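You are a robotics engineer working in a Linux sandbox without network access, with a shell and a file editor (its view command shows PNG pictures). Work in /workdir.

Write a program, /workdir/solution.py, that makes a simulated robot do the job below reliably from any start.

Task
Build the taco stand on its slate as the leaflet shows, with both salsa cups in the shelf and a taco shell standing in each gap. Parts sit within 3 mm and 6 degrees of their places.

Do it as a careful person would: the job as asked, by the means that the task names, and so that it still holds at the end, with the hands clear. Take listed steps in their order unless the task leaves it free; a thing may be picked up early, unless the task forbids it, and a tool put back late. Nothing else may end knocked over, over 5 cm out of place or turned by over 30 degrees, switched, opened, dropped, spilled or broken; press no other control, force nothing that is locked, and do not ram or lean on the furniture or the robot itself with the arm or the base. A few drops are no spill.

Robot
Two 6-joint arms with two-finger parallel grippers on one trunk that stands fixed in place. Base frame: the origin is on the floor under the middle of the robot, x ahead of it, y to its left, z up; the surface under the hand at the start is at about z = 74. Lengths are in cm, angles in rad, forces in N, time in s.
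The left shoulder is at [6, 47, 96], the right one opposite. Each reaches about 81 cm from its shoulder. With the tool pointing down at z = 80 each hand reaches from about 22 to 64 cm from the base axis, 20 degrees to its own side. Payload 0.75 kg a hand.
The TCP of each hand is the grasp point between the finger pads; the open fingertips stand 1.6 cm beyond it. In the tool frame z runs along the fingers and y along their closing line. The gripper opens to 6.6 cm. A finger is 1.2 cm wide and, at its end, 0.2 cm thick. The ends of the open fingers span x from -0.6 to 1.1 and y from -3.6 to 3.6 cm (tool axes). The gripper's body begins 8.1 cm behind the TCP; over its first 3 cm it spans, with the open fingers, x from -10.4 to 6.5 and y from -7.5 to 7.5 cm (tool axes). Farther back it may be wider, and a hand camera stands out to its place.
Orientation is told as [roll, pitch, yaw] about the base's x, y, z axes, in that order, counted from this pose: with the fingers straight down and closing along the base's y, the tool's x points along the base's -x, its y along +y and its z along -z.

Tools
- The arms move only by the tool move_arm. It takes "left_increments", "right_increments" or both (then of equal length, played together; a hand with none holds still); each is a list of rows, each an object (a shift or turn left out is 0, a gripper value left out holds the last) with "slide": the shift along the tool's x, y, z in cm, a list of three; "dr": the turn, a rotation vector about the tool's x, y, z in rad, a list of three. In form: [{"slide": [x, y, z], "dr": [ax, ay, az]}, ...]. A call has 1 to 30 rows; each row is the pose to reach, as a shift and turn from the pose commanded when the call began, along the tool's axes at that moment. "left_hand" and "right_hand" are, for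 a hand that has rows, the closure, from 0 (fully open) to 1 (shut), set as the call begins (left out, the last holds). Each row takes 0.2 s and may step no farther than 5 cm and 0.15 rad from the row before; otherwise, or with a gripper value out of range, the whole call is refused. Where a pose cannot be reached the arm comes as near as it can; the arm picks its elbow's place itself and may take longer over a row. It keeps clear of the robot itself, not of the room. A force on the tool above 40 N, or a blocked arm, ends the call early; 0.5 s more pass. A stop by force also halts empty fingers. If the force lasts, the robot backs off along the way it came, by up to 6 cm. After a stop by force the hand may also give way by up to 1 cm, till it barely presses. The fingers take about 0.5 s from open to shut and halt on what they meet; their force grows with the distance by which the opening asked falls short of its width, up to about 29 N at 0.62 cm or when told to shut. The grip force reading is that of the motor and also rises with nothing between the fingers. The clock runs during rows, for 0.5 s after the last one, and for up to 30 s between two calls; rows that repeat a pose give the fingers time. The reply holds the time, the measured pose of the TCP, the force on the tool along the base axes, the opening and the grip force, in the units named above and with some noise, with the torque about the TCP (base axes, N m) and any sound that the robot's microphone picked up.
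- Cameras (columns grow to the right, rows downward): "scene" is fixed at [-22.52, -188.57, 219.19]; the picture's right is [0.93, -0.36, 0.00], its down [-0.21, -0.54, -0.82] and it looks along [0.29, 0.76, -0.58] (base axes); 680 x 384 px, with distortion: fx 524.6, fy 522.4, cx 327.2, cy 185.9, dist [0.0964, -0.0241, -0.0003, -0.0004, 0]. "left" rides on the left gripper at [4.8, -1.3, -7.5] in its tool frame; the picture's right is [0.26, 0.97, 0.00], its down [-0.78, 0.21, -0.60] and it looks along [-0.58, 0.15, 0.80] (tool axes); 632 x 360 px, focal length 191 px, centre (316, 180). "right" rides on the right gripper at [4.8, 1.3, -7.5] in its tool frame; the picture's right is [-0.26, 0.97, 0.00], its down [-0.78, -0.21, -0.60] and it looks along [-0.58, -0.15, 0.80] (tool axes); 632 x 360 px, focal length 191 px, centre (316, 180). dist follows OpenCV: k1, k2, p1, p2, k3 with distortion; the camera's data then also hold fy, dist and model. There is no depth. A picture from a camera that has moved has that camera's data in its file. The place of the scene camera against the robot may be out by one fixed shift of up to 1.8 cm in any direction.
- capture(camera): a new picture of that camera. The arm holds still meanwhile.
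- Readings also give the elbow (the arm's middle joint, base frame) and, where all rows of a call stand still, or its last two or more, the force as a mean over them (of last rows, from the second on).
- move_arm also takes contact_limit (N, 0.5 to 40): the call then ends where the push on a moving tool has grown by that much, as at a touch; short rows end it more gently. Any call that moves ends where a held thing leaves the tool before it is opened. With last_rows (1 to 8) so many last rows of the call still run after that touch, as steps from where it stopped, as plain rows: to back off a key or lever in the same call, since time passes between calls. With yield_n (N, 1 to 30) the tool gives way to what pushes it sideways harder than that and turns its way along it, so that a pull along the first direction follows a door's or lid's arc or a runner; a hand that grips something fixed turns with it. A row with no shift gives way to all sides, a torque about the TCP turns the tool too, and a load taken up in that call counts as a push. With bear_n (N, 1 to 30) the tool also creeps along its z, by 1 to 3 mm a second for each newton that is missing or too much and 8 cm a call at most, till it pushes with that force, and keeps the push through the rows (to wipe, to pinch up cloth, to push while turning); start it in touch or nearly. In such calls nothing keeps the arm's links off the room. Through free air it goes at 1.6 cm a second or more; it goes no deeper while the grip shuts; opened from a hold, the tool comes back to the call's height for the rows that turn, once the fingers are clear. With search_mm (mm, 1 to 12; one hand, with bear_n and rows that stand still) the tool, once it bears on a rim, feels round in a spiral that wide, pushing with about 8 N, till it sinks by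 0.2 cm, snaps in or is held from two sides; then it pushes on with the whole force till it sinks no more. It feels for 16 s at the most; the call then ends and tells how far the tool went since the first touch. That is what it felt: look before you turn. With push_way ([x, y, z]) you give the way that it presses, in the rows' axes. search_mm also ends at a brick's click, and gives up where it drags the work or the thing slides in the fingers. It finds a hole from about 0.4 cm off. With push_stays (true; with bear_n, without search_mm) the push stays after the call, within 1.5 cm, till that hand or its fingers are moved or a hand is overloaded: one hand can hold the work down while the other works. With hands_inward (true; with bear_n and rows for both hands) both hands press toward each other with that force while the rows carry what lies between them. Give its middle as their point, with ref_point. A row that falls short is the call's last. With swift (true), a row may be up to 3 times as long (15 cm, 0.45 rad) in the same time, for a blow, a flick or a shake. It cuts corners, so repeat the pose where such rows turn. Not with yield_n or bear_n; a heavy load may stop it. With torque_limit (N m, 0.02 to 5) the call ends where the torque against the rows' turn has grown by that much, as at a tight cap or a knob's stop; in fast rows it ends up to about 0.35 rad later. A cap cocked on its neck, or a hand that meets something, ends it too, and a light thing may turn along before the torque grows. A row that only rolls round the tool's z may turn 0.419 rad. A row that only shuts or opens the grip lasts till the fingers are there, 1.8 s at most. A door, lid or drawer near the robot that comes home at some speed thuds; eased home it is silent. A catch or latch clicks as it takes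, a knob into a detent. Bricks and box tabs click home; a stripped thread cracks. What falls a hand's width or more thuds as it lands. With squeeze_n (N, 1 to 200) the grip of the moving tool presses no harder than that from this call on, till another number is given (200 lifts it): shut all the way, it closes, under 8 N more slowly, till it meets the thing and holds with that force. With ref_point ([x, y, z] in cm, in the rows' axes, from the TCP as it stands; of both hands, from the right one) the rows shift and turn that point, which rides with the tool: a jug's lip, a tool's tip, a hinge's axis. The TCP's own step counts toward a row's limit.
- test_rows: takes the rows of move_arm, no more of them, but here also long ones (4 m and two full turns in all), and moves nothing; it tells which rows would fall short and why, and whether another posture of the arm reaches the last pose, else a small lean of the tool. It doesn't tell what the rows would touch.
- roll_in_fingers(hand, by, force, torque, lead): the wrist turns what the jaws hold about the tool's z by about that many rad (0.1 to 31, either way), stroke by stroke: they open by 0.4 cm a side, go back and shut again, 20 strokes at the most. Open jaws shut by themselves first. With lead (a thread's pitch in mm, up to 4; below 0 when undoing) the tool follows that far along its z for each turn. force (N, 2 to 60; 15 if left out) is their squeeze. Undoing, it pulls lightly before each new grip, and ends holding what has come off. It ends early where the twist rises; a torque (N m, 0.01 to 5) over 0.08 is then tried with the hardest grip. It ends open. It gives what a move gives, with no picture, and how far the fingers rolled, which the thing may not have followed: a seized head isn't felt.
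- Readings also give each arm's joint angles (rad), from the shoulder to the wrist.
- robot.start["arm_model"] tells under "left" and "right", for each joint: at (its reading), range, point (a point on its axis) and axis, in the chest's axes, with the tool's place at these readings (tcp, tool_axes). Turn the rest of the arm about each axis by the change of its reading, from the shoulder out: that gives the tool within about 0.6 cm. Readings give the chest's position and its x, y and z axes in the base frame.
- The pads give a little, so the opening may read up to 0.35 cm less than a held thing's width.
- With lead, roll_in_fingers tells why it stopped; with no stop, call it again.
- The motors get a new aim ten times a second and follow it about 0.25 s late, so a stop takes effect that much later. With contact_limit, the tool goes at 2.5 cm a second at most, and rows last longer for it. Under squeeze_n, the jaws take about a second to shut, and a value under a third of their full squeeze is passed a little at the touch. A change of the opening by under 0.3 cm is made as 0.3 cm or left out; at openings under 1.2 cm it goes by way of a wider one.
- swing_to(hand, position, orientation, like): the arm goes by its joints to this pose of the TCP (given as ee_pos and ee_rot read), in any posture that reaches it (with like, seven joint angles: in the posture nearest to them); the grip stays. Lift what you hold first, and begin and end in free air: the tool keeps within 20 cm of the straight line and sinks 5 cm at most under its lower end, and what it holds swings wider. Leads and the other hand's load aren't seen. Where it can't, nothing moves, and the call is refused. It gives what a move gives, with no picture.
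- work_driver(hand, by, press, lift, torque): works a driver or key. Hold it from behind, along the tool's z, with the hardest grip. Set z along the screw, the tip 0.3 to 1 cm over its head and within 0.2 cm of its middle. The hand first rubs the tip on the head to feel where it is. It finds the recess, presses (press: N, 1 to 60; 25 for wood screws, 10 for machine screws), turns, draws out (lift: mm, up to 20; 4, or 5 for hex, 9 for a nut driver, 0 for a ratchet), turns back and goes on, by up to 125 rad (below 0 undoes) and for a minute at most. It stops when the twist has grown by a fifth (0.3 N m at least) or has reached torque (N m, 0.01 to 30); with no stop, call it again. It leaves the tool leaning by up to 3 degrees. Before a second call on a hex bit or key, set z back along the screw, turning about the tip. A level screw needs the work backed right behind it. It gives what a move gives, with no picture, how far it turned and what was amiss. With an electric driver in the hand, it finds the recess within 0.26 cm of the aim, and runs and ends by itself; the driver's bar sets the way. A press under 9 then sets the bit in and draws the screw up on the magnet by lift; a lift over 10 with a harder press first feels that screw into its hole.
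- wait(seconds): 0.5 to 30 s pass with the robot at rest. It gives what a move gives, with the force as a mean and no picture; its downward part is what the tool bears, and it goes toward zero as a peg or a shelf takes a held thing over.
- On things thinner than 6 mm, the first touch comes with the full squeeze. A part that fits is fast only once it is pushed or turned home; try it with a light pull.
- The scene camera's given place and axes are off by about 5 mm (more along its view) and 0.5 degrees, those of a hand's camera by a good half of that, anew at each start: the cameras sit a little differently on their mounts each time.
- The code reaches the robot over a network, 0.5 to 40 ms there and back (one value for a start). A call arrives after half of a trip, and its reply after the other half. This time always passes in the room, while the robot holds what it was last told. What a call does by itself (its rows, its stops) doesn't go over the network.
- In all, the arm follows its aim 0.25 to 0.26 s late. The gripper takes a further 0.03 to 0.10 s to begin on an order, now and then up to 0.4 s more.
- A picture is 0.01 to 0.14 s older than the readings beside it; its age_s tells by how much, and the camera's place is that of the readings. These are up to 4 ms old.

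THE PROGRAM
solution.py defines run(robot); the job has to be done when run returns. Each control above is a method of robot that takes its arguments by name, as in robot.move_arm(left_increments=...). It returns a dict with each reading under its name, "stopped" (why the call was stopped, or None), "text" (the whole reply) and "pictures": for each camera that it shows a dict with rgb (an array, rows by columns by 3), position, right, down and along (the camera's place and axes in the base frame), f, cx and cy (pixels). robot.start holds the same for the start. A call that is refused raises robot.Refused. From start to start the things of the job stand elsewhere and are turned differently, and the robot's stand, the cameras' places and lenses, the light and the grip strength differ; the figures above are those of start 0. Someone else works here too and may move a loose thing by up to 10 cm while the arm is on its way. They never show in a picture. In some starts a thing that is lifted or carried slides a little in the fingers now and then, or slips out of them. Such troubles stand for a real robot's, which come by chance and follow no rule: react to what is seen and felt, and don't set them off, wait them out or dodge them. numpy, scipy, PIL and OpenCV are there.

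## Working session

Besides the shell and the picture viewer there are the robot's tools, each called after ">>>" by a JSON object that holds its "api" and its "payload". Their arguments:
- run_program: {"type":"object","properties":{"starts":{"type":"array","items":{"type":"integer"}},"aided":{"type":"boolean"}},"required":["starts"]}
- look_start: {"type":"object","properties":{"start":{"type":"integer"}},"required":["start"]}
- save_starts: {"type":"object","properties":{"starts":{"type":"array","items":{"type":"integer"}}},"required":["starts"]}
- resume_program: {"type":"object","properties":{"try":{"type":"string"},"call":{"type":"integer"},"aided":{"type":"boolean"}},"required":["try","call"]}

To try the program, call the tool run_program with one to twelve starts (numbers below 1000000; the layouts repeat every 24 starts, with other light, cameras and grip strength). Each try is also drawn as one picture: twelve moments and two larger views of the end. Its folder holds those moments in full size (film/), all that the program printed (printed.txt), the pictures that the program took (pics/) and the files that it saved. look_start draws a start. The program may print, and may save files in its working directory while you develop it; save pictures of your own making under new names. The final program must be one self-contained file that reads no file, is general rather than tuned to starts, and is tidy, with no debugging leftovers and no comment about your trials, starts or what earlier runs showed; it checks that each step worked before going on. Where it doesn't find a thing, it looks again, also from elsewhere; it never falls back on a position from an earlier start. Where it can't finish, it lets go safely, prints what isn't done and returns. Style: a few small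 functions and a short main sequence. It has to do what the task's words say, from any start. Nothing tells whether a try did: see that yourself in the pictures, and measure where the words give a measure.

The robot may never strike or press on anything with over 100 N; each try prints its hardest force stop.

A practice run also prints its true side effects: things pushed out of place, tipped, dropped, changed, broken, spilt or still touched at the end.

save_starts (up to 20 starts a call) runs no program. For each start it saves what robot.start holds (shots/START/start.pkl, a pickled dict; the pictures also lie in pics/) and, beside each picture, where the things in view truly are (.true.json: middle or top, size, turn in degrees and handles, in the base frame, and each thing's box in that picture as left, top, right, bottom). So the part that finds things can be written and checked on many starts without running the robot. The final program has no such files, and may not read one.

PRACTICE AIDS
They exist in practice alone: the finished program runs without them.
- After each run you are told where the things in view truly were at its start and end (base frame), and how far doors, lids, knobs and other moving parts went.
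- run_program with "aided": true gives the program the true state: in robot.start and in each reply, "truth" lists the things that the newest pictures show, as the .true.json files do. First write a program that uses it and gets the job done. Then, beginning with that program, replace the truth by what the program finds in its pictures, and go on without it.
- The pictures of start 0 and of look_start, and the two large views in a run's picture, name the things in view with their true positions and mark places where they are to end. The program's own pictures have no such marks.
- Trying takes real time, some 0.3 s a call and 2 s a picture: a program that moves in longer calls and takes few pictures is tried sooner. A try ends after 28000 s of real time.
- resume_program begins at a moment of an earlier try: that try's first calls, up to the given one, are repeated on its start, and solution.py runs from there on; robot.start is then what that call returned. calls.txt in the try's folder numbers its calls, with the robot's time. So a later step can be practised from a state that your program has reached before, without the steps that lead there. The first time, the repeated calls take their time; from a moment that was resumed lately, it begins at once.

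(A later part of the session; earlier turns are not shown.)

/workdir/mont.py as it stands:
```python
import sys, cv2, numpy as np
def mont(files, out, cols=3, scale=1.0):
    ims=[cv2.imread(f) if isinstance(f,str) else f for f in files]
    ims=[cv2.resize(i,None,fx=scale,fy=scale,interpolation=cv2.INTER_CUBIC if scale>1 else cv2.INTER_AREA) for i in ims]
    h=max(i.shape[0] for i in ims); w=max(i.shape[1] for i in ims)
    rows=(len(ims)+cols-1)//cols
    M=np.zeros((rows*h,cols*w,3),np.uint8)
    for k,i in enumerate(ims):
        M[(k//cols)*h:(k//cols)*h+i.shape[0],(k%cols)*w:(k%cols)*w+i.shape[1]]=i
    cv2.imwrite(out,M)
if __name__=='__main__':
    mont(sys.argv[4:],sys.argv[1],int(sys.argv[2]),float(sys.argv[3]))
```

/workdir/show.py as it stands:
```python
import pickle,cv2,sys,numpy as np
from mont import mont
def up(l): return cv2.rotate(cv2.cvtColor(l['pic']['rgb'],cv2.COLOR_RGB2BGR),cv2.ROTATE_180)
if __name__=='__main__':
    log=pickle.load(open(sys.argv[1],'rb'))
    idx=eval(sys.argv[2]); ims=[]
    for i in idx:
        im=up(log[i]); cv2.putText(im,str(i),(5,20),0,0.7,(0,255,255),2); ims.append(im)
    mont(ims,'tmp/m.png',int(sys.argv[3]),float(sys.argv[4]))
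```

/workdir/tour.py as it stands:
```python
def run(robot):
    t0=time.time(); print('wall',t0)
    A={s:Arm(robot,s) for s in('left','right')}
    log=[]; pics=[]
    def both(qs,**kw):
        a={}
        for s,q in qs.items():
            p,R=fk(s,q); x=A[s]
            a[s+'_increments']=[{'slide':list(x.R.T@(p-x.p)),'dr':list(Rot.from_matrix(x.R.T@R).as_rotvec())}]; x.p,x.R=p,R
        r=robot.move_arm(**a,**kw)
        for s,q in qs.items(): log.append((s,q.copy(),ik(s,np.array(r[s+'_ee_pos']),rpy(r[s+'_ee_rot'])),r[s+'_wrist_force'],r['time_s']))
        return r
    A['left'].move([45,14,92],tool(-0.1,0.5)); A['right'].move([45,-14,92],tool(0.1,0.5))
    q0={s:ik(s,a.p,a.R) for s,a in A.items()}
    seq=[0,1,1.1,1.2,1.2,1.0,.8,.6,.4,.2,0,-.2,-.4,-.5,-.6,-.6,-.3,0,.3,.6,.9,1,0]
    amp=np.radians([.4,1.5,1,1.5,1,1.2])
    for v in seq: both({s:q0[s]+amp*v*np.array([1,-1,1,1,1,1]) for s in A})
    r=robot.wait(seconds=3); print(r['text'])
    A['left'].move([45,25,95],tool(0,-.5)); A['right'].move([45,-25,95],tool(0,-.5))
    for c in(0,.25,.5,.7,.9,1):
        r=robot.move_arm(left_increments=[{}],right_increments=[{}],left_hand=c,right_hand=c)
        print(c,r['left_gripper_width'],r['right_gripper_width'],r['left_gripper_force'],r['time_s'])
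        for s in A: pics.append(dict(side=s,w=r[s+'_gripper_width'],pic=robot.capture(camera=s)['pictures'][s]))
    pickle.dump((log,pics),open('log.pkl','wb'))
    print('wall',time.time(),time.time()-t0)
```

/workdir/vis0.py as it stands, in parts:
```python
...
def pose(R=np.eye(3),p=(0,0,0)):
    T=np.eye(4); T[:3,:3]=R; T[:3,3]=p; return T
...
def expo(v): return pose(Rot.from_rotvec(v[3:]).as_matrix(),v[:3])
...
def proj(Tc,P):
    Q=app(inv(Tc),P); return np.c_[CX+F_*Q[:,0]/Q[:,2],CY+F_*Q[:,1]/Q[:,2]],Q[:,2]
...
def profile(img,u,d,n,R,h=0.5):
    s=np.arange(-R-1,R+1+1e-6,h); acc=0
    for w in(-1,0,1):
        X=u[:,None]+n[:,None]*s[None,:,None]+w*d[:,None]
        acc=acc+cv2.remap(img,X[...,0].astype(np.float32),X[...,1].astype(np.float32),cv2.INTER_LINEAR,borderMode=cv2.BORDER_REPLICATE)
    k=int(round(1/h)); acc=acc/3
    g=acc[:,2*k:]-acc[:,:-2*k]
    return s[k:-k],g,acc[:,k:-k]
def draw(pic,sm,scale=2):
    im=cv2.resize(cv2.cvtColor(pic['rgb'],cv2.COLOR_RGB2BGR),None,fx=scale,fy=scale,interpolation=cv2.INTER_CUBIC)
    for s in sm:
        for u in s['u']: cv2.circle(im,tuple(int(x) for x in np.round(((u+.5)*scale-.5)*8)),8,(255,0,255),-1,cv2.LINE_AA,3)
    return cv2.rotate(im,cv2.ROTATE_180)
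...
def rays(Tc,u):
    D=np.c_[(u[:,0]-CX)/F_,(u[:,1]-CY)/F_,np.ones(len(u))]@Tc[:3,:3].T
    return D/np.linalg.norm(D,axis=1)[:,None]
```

```bash
cd /workdir; python3 -c "
import pickle,numpy as np
np.set_printoptions(precision=2,suppress=True,linewidth=170,sign=' ',floatmode='fixed')
for st,side in((22,'left'),(10,'right')):
    log,pics=pickle.load(open(f'runs/006_start{st}/log.pkl','rb'))
    L=[l for l in log if l[0]==side]; q0=L[0][1]
    print(st,side)
    for s,qc,q,f,t in L: print(np.degrees(qc-q0)[1:2],'q',np.degrees(q-q0),'lag',np.degrees(qc-q),f,t)
"; python3 -c "
from show import *
log,pics=pickle.load(open('runs/006_start22/log.pkl','rb'))
mont([up(p) for p in pics if p['side']=='right'],'tmp/m.png',3)"
```

```text
22 left
[ 0.00] q [-0.09 -0.02  0.17 -0.72  0.70  0.31] lag [ 0.09  0.02 -0.17  0.72 -0.70 -0.31] [-0.3, 0.4, 1.3] 8.8
[-1.50] q [ 0.32  0.04  0.55  0.38  1.43  1.27] lag [ 0.08 -1.54  0.45  1.12 -0.43 -0.07] [2.4, -2.5, 0.4] 9.6
[-1.65] q [ 0.36 -0.01  0.67  0.51  1.51  1.45] lag [ 0.08 -1.64  0.43  1.14 -0.41 -0.13] [1.9, -2.3, 0.5] 10.2
[-1.80] q [ 0.47 -0.02  0.84  0.56  1.55  1.55] lag [ 0.01 -1.78  0.36  1.24 -0.35 -0.11] [3.2, -2.5, -0.4] 10.9
[-1.80] q [ 0.47 -0.04  0.89  0.55  1.52  1.57] lag [ 0.01 -1.76  0.31  1.25 -0.32 -0.13] [3.3, -2.6, -0.5] 11.7
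[-1.50] q [ 0.47 -0.06  0.93  0.55  1.51  1.58] lag [-0.07 -1.44  0.07  0.95 -0.51 -0.38] [0.6, 0.3, -0.4] 12.4
[-1.20] q [ 0.49 -0.04  0.88  0.34  1.56  1.47] lag [-0.17 -1.16 -0.08  0.86 -0.76 -0.51] [-1.0, 0.8, 0.6] 13.1
[-0.90] q [ 0.49 -0.04  0.86  0.22  1.50  1.19] lag [-0.25 -0.86 -0.26  0.68 -0.90 -0.47] [-3.0, 2.7, 0.0] 13.8
[-0.60] q [ 0.31 -0.01  0.58  0.20  1.53  0.66] lag [-0.15 -0.59 -0.18  0.40 -1.13 -0.18] [-3.6, 3.7, -0.5] 14.5
[-0.30] q [ 0.22 -0.00  0.61 -0.35  0.93  0.57] lag [-0.14 -0.30 -0.41  0.65 -0.73 -0.33] [-2.2, 2.7, 1.4] 15.2
[ 0.00] q [ 0.19  0.24  0.54 -0.92  0.58  0.54] lag [-0.19 -0.24 -0.54  0.92 -0.58 -0.54] [-2.1, 2.2, 0.4] 15.9
[ 0.30] q [ 0.12  0.62  0.45 -1.09  0.55  0.18] lag [-0.20 -0.32 -0.65  0.79 -0.75 -0.42] [-3.1, 3.9, 0.6] 16.6
[ 0.60] q [ 0.06  0.77  0.41 -1.49 -0.11  0.11] lag [-0.22 -0.17 -0.81  0.89 -0.29 -0.59] [-1.4, 1.7, 1.1] 17.3
[ 0.75] q [ 0.01  0.94  0.39 -1.49 -0.11  0.11] lag [-0.21 -0.19 -0.89  0.74 -0.39 -0.71] [-2.5, 2.5, 0.7] 18.0
[ 0.90] q [ 0.01  1.16  0.26 -1.72 -0.22 -0.15] lag [-0.25 -0.26 -0.86  0.82 -0.38 -0.57] [-3.9, 3.6, 0.2] 18.7
[ 0.90] q [ 0.02  1.20  0.15 -1.72 -0.11 -0.06] lag [-0.26 -0.30 -0.75  0.82 -0.49 -0.66] [-3.8, 3.8, -0.3] 19.4
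[ 0.45] q [ 0.00  1.20  0.13 -1.67  0.08  0.13] lag [-0.12 -0.75 -0.43  1.22 -0.38 -0.49] [-2.0, 1.7, -0.2] 20.2
[ 0.00] q [-0.01  1.15  0.17 -1.36  0.10  0.56] lag [ 0.01 -1.15 -0.17  1.36 -0.10 -0.56] [1.8, -1.3, 0.1] 20.9
[-0.45] q [ 0.11  1.22  0.13 -0.65  0.67  0.66] lag [ 0.01 -1.67  0.17  1.10 -0.37 -0.30] [0.6, -0.3, -1.0] 21.6
[-0.90] q [ 0.22  1.19  0.11 -0.10  0.99  0.97] lag [ 0.02 -2.09  0.49  1.00 -0.39 -0.25] [4.0, -2.9, -1.1] 22.3
[-1.35] q [ 0.52  0.99  0.92 -0.15  1.00  1.96] lag [-0.16 -2.34 -0.02  1.50 -0.10 -0.88] [3.9, -4.4, -0.6] 23.0
[-1.50] q [ 0.57  0.87  0.99 -0.03  1.25  1.91] lag [-0.17 -2.37  0.01  1.53 -0.25 -0.71] [3.8, -2.2, -1.7] 23.8
[ 0.00] q [ 0.32  0.73  0.48 -1.01  1.17  0.80] lag [-0.32 -0.73 -0.48  1.01 -1.17 -0.80] [-2.6, 1.9, 0.2] 24.5
10 right
[ 0.00] q [ 0.18 -0.74 -0.39  0.49  0.37 -0.24] lag [-0.18  0.74  0.39 -0.49 -0.37  0.24] [0.9, 0.5, 3.1] 4.4
[-1.50] q [ 0.21 -0.76  0.58  1.75  0.77  0.72] lag [ 0.19 -0.74  0.42 -0.25  0.23  0.48] [1.6, 2.2, -1.1] 5.3
[-1.65] q [ 0.29 -0.79  0.65  1.91  1.05  0.80] lag [ 0.15 -0.86  0.45 -0.26  0.05  0.52] [3.0, 2.9, 0.7] 6.0
[-1.80] q [ 0.36 -0.78  0.75  2.12  1.38  1.12] lag [ 0.12 -1.02  0.45 -0.32 -0.18  0.32] [3.5, 2.3, -0.4] 6.7
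[-1.80] q [ 0.37 -0.81  0.82  2.11  1.35  1.15] lag [ 0.11 -0.99  0.38 -0.31 -0.15  0.29] [2.2, 2.6, -0.9] 7.5
[-1.50] q [ 0.39 -0.80  0.80  2.07  1.42  0.84] lag [ 0.01 -0.70  0.20 -0.57 -0.42  0.36] [2.2, 2.3, -1.3] 8.2
[-1.20] q [ 0.39 -0.85  0.84  1.32  0.83  0.91] lag [-0.07 -0.35 -0.04 -0.12 -0.03  0.05] [2.8, 2.1, -1.1] 8.9
[-0.90] q [ 0.28 -0.81  0.75  1.33  0.87  0.90] lag [-0.04 -0.09 -0.15 -0.43 -0.27 -0.18] [-1.2, -1.0, -0.1] 9.8
[-0.60] q [ 0.32 -0.83  0.59  0.99  0.79  0.54] lag [-0.16  0.23 -0.19 -0.39 -0.39 -0.06] [-3.0, -3.8, -0.6] 10.5
[-0.30] q [ 0.30 -0.80  0.22  0.68  0.84  0.27] lag [-0.22  0.50 -0.02 -0.38 -0.64 -0.03] [-3.7, -3.4, 1.1] 11.3
[ 0.00] q [ 0.29 -0.83  0.27  0.02  0.22  0.27] lag [-0.29  0.83 -0.27 -0.02 -0.22 -0.27] [-2.6, -2.1, 2.1] 12.0
[ 0.30] q [ 0.11 -0.59  0.10  0.10  0.15 -0.28] lag [-0.19  0.89 -0.30 -0.40 -0.35  0.04] [-1.2, -2.3, 0.6] 12.7
[ 0.60] q [-0.00 -0.37  0.14 -0.18 -0.12 -0.55] lag [-0.16  0.97 -0.54 -0.42 -0.28  0.07] [-3.0, -2.7, 0.4] 13.5
[ 0.75] q [ 0.01 -0.00 -0.02 -0.23 -0.24 -0.59] lag [-0.21  0.75 -0.48 -0.52 -0.26 -0.01] [-3.9, -2.9, 0.5] 14.2
[ 0.90] q [-0.16  0.18 -0.16 -0.25 -0.38 -0.71] lag [-0.08  0.72 -0.44 -0.65 -0.22 -0.01] [-2.9, -3.4, 0.7] 15.0
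[ 0.90] q [-0.19  0.18 -0.19 -0.18 -0.41 -0.79] lag [-0.05  0.72 -0.41 -0.72 -0.19  0.07] [-2.5, -3.1, -0.4] 15.7
[ 0.45] q [-0.20  0.15 -0.14 -0.23 -0.39 -0.77] lag [ 0.08  0.30 -0.16 -0.22  0.09  0.41] [-1.9, -1.7, -0.5] 16.4
[ 0.00] q [-0.19  0.14 -0.11  0.08 -0.01 -0.41] lag [ 0.19 -0.14  0.11 -0.08  0.01  0.41] [-0.3, -0.4, -0.1] 17.2
[-0.45] q [ 0.13  0.14 -0.03  0.25  0.20  0.44] lag [-0.01 -0.59  0.33  0.20  0.10 -0.08] [1.5, 2.1, 0.2] 17.9
[-0.90] q [ 0.21  0.14  0.22  0.81  0.49  0.66] lag [ 0.03 -1.04  0.38  0.09  0.11  0.06] [4.3, 3.1, 0.1] 18.6
[-1.35] q [ 0.23  0.04  0.46  1.82  0.84  0.64] lag [ 0.13 -1.39  0.44 -0.47  0.06  0.44] [2.7, 3.3, -0.8] 19.4
[-1.50] q [ 0.33 -0.02  0.80  1.44  0.90  1.29] lag [ 0.07 -1.48  0.20  0.06  0.10 -0.09] [3.4, 3.5, -1.0] 20.1
[ 0.00] q [ 0.24 -0.03  0.04  0.38  0.51  0.16] lag [-0.24  0.03 -0.04 -0.38 -0.51 -0.16] [-3.2, -3.0, -1.0] 20.9
```

View /workdir/tmp/m.png

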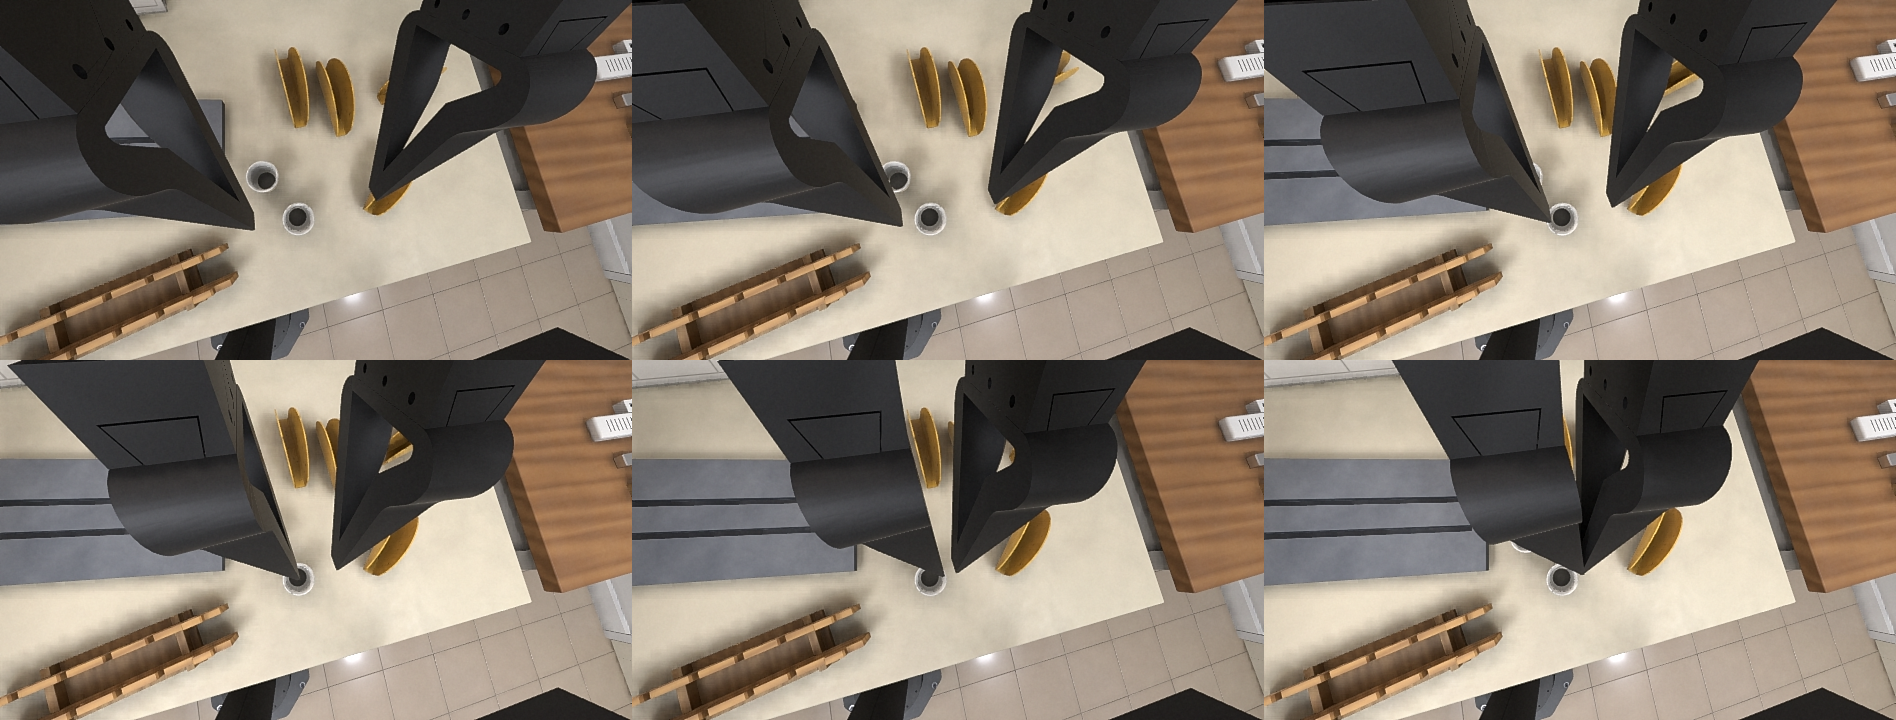

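```bash
cd /workdir; python3 -c "
from show import *
log,pics=pickle.load(open('runs/006_start22/log.pkl','rb'))
ims=[]
for k in (0,2,3,5):
    p=[p for p in pics if p['side']=='right'][k]
    im=up(p)[:250]; im=(255*(im/255.)**0.55).astype(np.uint8); im=cv2.resize(im,None,fx=1.6,fy=1.6,interpolation=cv2.INTER_CUBIC)
    for x in range(0,632,50): cv2.line(im,(int(x*1.6),0),(int(x*1.6),400),(0,255,0),1); cv2.putText(im,str(x),(int(x*1.6)+2,395),0,.4,(0,0,255))
    for y in range(0,250,50): cv2.line(im,(0,int(y*1.6)),(1011,int(y*1.6)),(0,255,0),1); cv2.putText(im,str(y),(2,int(y*1.6)+12),0,.4,(0,0,255))
    ims.append(im)
mont(ims,'tmp/m.png',2)"
```

```text
(no output)
```

View /workdir/tmp/m.png

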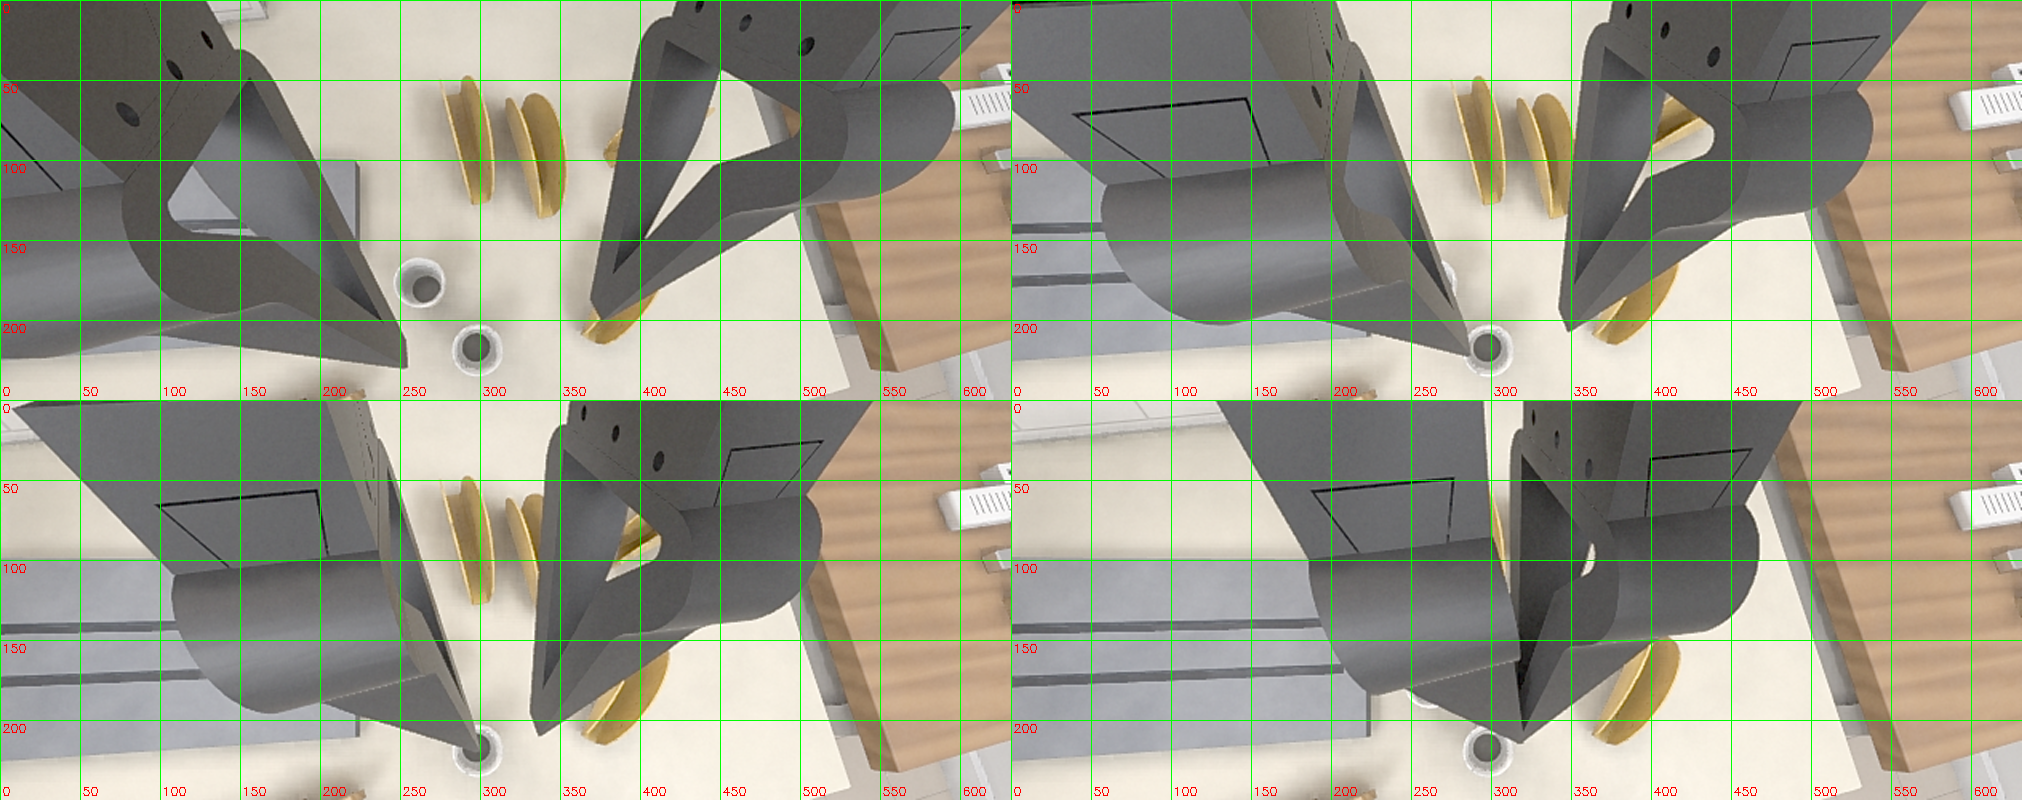

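```bash
cd /workdir; cat > fing.py <<'E'
from vis0 import *
np.set_printoptions(precision=2,suppress=True,linewidth=170)
M=pose(Rot.from_matrix(np.array([[-0.2559,0.9667,0],[-0.7760,-0.2054,-0.5964],[-0.5765,-0.1526,0.8027]]).T).as_matrix(),(4.85,1.29,-7.39))
def ray(p): return rays(M,np.array([[631-p[0],359-p[1]]],float))[0]
o=M[:3,3]
def plane(p,y): d=ray(p); return o+d*(y-o[1])/d[1]
print('near inner'); 
for p in [(254,230),(254,213),(165,38),(150,30),(77,125),(82,155),(105,183),(130,195),(170,189)]: print(p,plane(p,3.3))
print('far inner')
for p in [(376,200),(369,187),(400,22),(415,10),(520,58),(529,85),(520,110),(500,125),(458,133),(437,0)]: print(p,plane(p,-3.3))
def tri(obs,sg):
    A=np.zeros((3,3));b=np.zeros(3)
    for p,w in obs:
        d=ray(p);P=np.eye(3)-np.outer(d,d);A+=P;b+=P@(o-[0,sg*w/2,0])
    return np.linalg.solve(A,b)
for n,obs,sg in [('tipA',[((376,200),6.6),((347,207),3.28),((336,209),2),((319,214),0)],-1),('tipB',[((369,187),6.6),((342,193),3.28),((331,195),2)],-1),
  ('tipA near',[((254,230),6.6),((286,222),3.28),((298,219),2),((319,214),0)],1),
  ('bulge root inner',[((520,58),6.6),((449,66),3.28),((421,69),2),((375,76),0)],-1),
  ('bulge root outer',[((587,50),6.6),((529,55),3.28),((505,59),2),((459,65),0)],-1),
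  ('bulge outer',[((597,75),6.6),((538,80),3.28),((514,85),2),((468,90),0)],-1),
  ('neck inner',[((458,133),6.6),((408,144),3.28),((388,147),2),((354,154),0)],-1),
  ('neck near inner',[((170,189),6.6),((245,176),3.28),((271,171),2),((318,162),0)],1),
  ('neck near outer',[((97,210),6.6),((170,195),3.28),((199,189),2),((249,180),0)],1),
  ('root near outer',[((59,116),3.28),((109,109),2),((187,100),0)],1),
  ('screw',[((504,29),6.6),((438,36),3.28),((411,38),2),((361,43),0)],-1),
  ('far top',[((415,10),6.6),((372,14),3.28),((351,15),2),((319,18),0)],-1)]: print(n,tri(obs,sg))
E
python3 fing.py
```

```text
near inner
(254, 230) [0.56 3.3  1.69]
(254, 213) [-0.56  3.3   1.99]
(165, 38) [-1.11  3.3  -5.8 ]
(150, 30) [-0.54  3.3  -6.1 ]
(77, 125) [ 2.59  3.3  -6.11]
(82, 155) [ 2.87  3.3  -5.93]
(105, 183) [ 3.   3.3 -5.6]
(130, 195) [ 2.94  3.3  -5.26]
(170, 189) [ 2.37  3.3  -4.57]
far inner
(376, 200) [ 0.51 -3.3   1.72]
(369, 187) [-0.4  -3.3   1.75]
(400, 22) [-1.91 -3.3  -5.48]
(415, 10) [-1.35 -3.3  -5.89]
(520, 58) [ 2.08 -3.3  -5.91]
(529, 85) [ 2.53 -3.3  -5.64]
(520, 110) [ 2.72 -3.3  -5.26]
(500, 125) [ 2.64 -3.3  -4.85]
(458, 133) [ 1.99 -3.3  -4.12]
(437, 0) [-0.61 -3.3  -6.23]
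tipA [ 0.45 -0.04  1.84]
tipB [-0.43 -0.02  1.77]
tipA near [0.58 0.02 1.63]
bulge root inner [ 1.64 -0.66 -5.71]
bulge root outer [ 1.75 -2.4  -5.75]
bulge outer [ 2.26 -2.36 -5.49]
neck inner [ 1.6  -0.65 -3.65]
neck near inner [ 1.84  0.5  -3.92]
neck near outer [ 1.71  2.23 -3.61]
root near outer [ 1.77  2.48 -5.81]
screw [ 1.01 -0.63 -6.03]
far top [-2.28 -0.74 -5.66]
```

```bash
cd /workdir; cat > fing2.py <<'E'
from vis0 import *
from mont import mont
from scipy.optimize import least_squares
np.set_printoptions(precision=2,suppress=True,linewidth=170)
def mount(side):
    s=1 if side=='right' else -1
    return pose(Rot.from_matrix(np.array([[-0.2559*s,0.9667,0],[-0.7760,-0.2054*s,-0.5964],[-0.5765,-0.1526*s,0.8027]]).T).as_matrix(),(4.85,1.29*s,-7.39))
data=[]
for i in range(24):
    s=pickle.load(open(f'shots/{i}/start.pkl','rb'))
    for side in('left','right'): data.append(((i,side),side,6.6,s['pictures'][side]))
for i in(22,10,21):
    for p in pickle.load(open(f'runs/006_start{i}/log.pkl','rb'))[1]:
        if p['w']>1: data.append(((i,p['side']),p['side'],p['w'],p['pic']))
ids=sorted({d[0] for d in data})
def verts(g,w,sg):
    x0,x1,t,z,a0,a1,yi,yo,b0,b1,y0=g
    return np.array([(x0,y0,z),(x1,y0,z),(x0,t,z),(x1,t,z),(a0,yi,-3.6),(a1,yi,-3.6),(b0,yo,-3.6),(b1,yo,-3.6)])*[1,sg,1]+[0,sg*w/2,0]
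g=np.array([-.55,.55,.2,1.7,-1.7,1.7,.55,2.25,-1.7,1.7,0]); m=np.zeros((len(ids),6))
def outline(g,w,Tc):
    out=[]
    for sg in(1,-1):
        V=verts(g,w,sg); u,_=proj(Tc,V); h=cv2.convexHull(u.astype(np.float32),returnPoints=False).ravel()
        for a,b in zip(h,np.roll(h,-1)):
            if a>3 and b>3: continue
            if a>3: a,b=b,a
            L=np.linalg.norm(u[a]-u[b]); d=(u[b]-u[a])/L; n=np.array([d[1],-d[0]]); n*=np.sign(n@(u[a]-u.mean(0)))
            if L<8: continue
            for t in (np.linspace(.06,.7,10) if b>3 else [.3,.5,.7]): out.append((sg,a,b,t,*n,*d))
    return np.array(out)
def pts(g,w,Tc,o):
    V=np.array([verts(g,w,1),verts(g,w,-1)])[(o[:,0]<0)*1]; i=np.arange(len(o))
    return proj(Tc,V[i,o[:,1].astype(int)]*(1-o[:,3:4])+V[i,o[:,2].astype(int)]*o[:,3:4])[0]
for R in(22,12,6,4,3):
    obs=[]
    for k,side,w,pic in data:
        c=ids.index(k); Tc=mount(side)@expo(m[c]); o=outline(g,w,Tc); u=pts(g,w,Tc,o)
        s,gr,cc=profile(pic['rgb'].astype(np.float32),u,o[:,6:8],o[:,4:6],R); a=gr.mean(2); j=a.argmax(1).clip(1,len(s)-2); i=np.arange(len(j))
        d=s[j]+.25*((a[i,j-1]-a[i,j+1])/(a[i,j-1]-2*a[i,j]+a[i,j+1]-1e-6)).clip(-1,1); ok=a[i,j]>20
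        obs.append((c,side,w,o[ok],(u+o[:,4:6]*d[:,None])[ok]))
    def res(g,mc,ob): c,side,w,o,U=ob; return ((pts(g,w,mount(side)@expo(mc),o)-U)*o[:,4:6]).sum(1)
    for it in range(6):
        N=len(g)+6*len(ids); H=np.diag(np.r_[np.full(len(g),1.),np.tile([1/.3**2]*3+[1/.005**2]*3,len(ids))]); b=-H@np.r_[0*g,m.ravel()]; rr=[]
        for ob in obs:
            c=ob[0]; r=res(g,m[c],ob); J=np.c_[np.array([(res(g+e*1e-4,m[c],ob)-r)/1e-4 for e in np.eye(len(g))]).T,np.array([(res(g,m[c]+e*1e-5,ob)-r)/1e-5 for e in np.eye(6)]).T]
            W=1/(1+(r/(R/4))**2); ix=np.r_[np.arange(len(g)),len(g)+6*c+np.arange(6)]; H[np.ix_(ix,ix)]+=J.T@(J*W[:,None]); b[ix]-=J.T@(W*r); rr.append(np.median(np.abs(r)))
        x=np.linalg.solve(H,b); g=g+x[:len(g)]; m+=x[len(g):].reshape(-1,6)
    print(R,g,np.median(rr),np.max(rr))
print(m[:,:3].mean(0),m[:,:3].std(0),np.degrees(m[:,3:].std(0)))
for k in[(14,'left'),(14,'right')]: print(k,m[ids.index(k)])
ims=[]
for k,side,w,pic in [data[i] for i in(0,1,52,55)]:
    Tc=mount(side)@expo(m[ids.index(k)]); ims.append(draw(pic,[{'u':pts(g,w,Tc,outline(g,w,Tc))}],2.)[100:540,250:1050])
mont(ims,'tmp/m.png',2)
E
time python3 fing2.py
```

```text
22 [-0.21  0.88  0.26  1.76 -1.94  1.7   0.48  2.43 -1.7   1.93 -0.03] 0.5840212959576561 1.771143316209451
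12 [-0.17  0.84  0.22  1.8  -2.02  1.7   0.51  2.59 -1.7   1.9   0.  ] 0.2294067781564796 2.0933089589893403
6 [-0.16  0.82  0.22  1.76 -2.04  1.7   0.52  2.55 -1.7   1.9   0.  ] 0.11904938031061726 0.7920073520047639
4 [-0.15  0.82  0.23  1.74 -2.05  1.7   0.53  2.54 -1.7   1.9   0.  ] 0.10407192607780583 0.8436591075429412
3 [-0.15  0.82  0.24  1.73 -2.05  1.7   0.53  2.52 -1.7   1.9   0.  ] 0.08676161145773911 0.41377419558309203
[-0.01  0.02  0.01] [0.19 0.16 0.34] [0.06 0.06 0.16]
(14, 'left') [ 0.47  0.12  0.55 -0.    0.    0.  ]
(14, 'right') [-0.06  0.3   0.36 -0.    0.   -0.  ]
real	0m4.976s
user	0m4.898s
sys	0m0.173s
```

View /workdir/tmp/m.png

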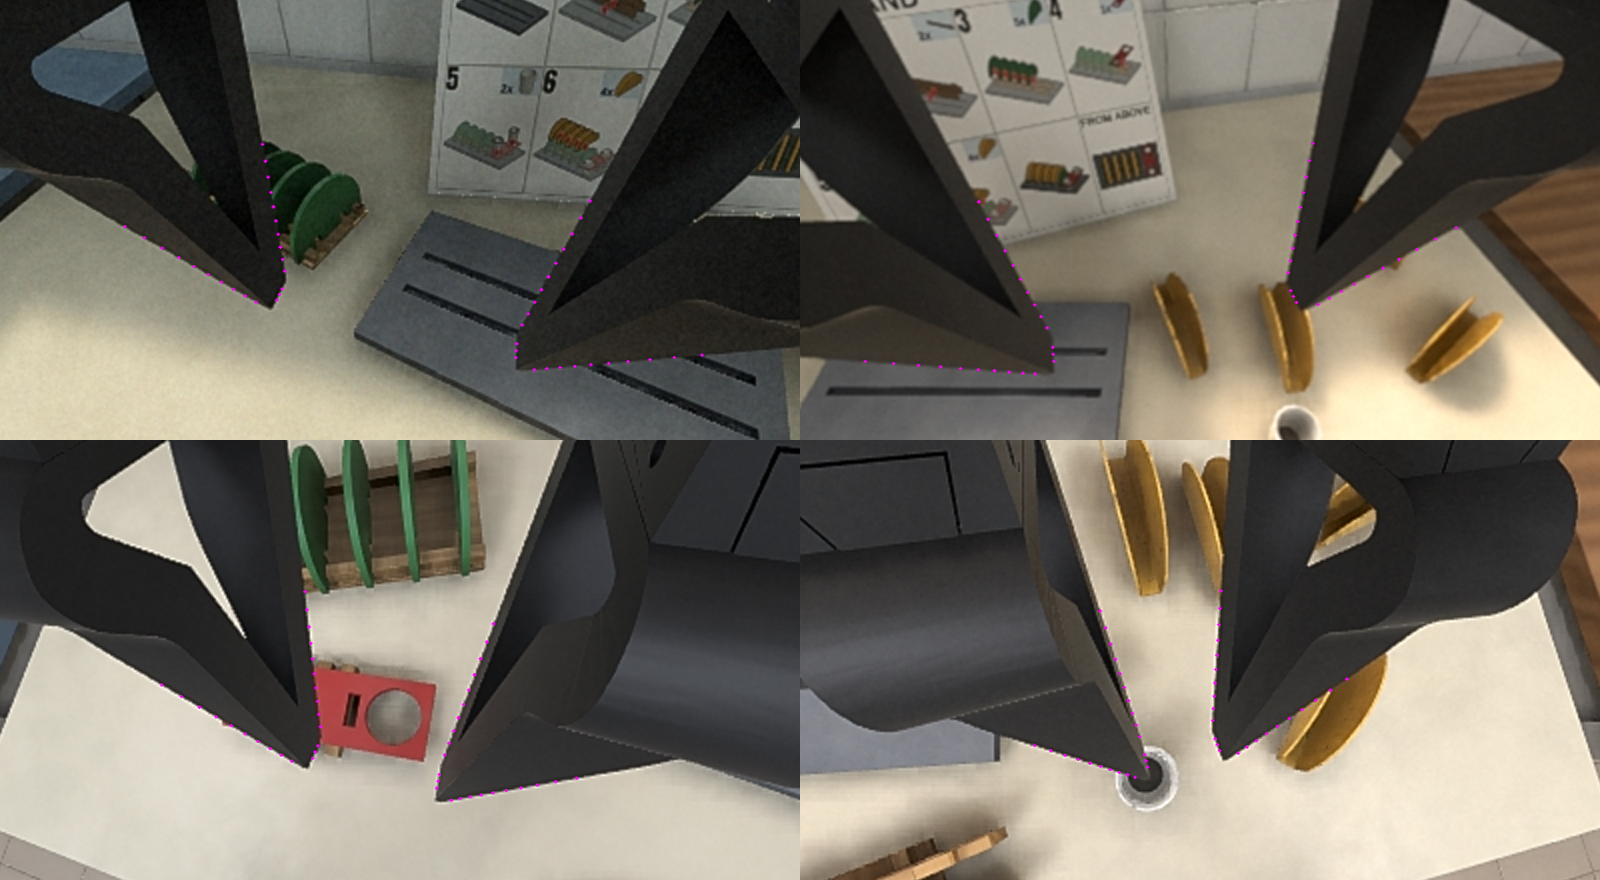

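```bash
cd /workdir; cat > deck.py <<'E'
from vis0 import *
from mont import mont
np.set_printoptions(precision=1,suppress=True)
log=pickle.load(open('tour14.pkl','rb')); cams,objs,G=pickle.load(open('ba14.pkl','rb'))
def ray(i,p): return cams[i][:3,3],rays(cams[i],np.array([[631-p[0],359-p[1]]],float))[0]
def xz(i,p): o,d=ray(i,p); return o[[0,2]],d[[0,2]]
def inter(a,b):
    (o1,d1),(o2,d2)=xz(*a),xz(*b); t=np.linalg.solve(np.c_[d1,-d2],o2-o1); return o1+t[0]*d1
ims=[]
for i in(15,24,32,36):
    im=cv2.rotate(cv2.cvtColor(log[i]['pic']['rgb'],cv2.COLOR_RGB2BGR),cv2.ROTATE_180); im=(255*(im/255.)**0.6).astype(np.uint8); im=cv2.resize(im,None,fx=1.5,fy=1.5)
    for x,z,c in[(15,83.3,(0,0,255)),(17,83.3,(0,255,0)),(19,83.3,(255,0,0)),(17,79.3,(0,255,255)),(21,74,(255,0,255))]:
        P=np.array([[x,y,z] for y in np.arange(-60,61,2.)]); u,zz=proj(cams[i],P)
        for p in u[zz>2]: cv2.circle(im,(int((631-p[0])*1.5),int((359-p[1])*1.5)),1,c,-1)
    ims.append(im)
mont(ims,'tmp/m.png',2)
E
python3 deck.py
```

```text
(no output)
```

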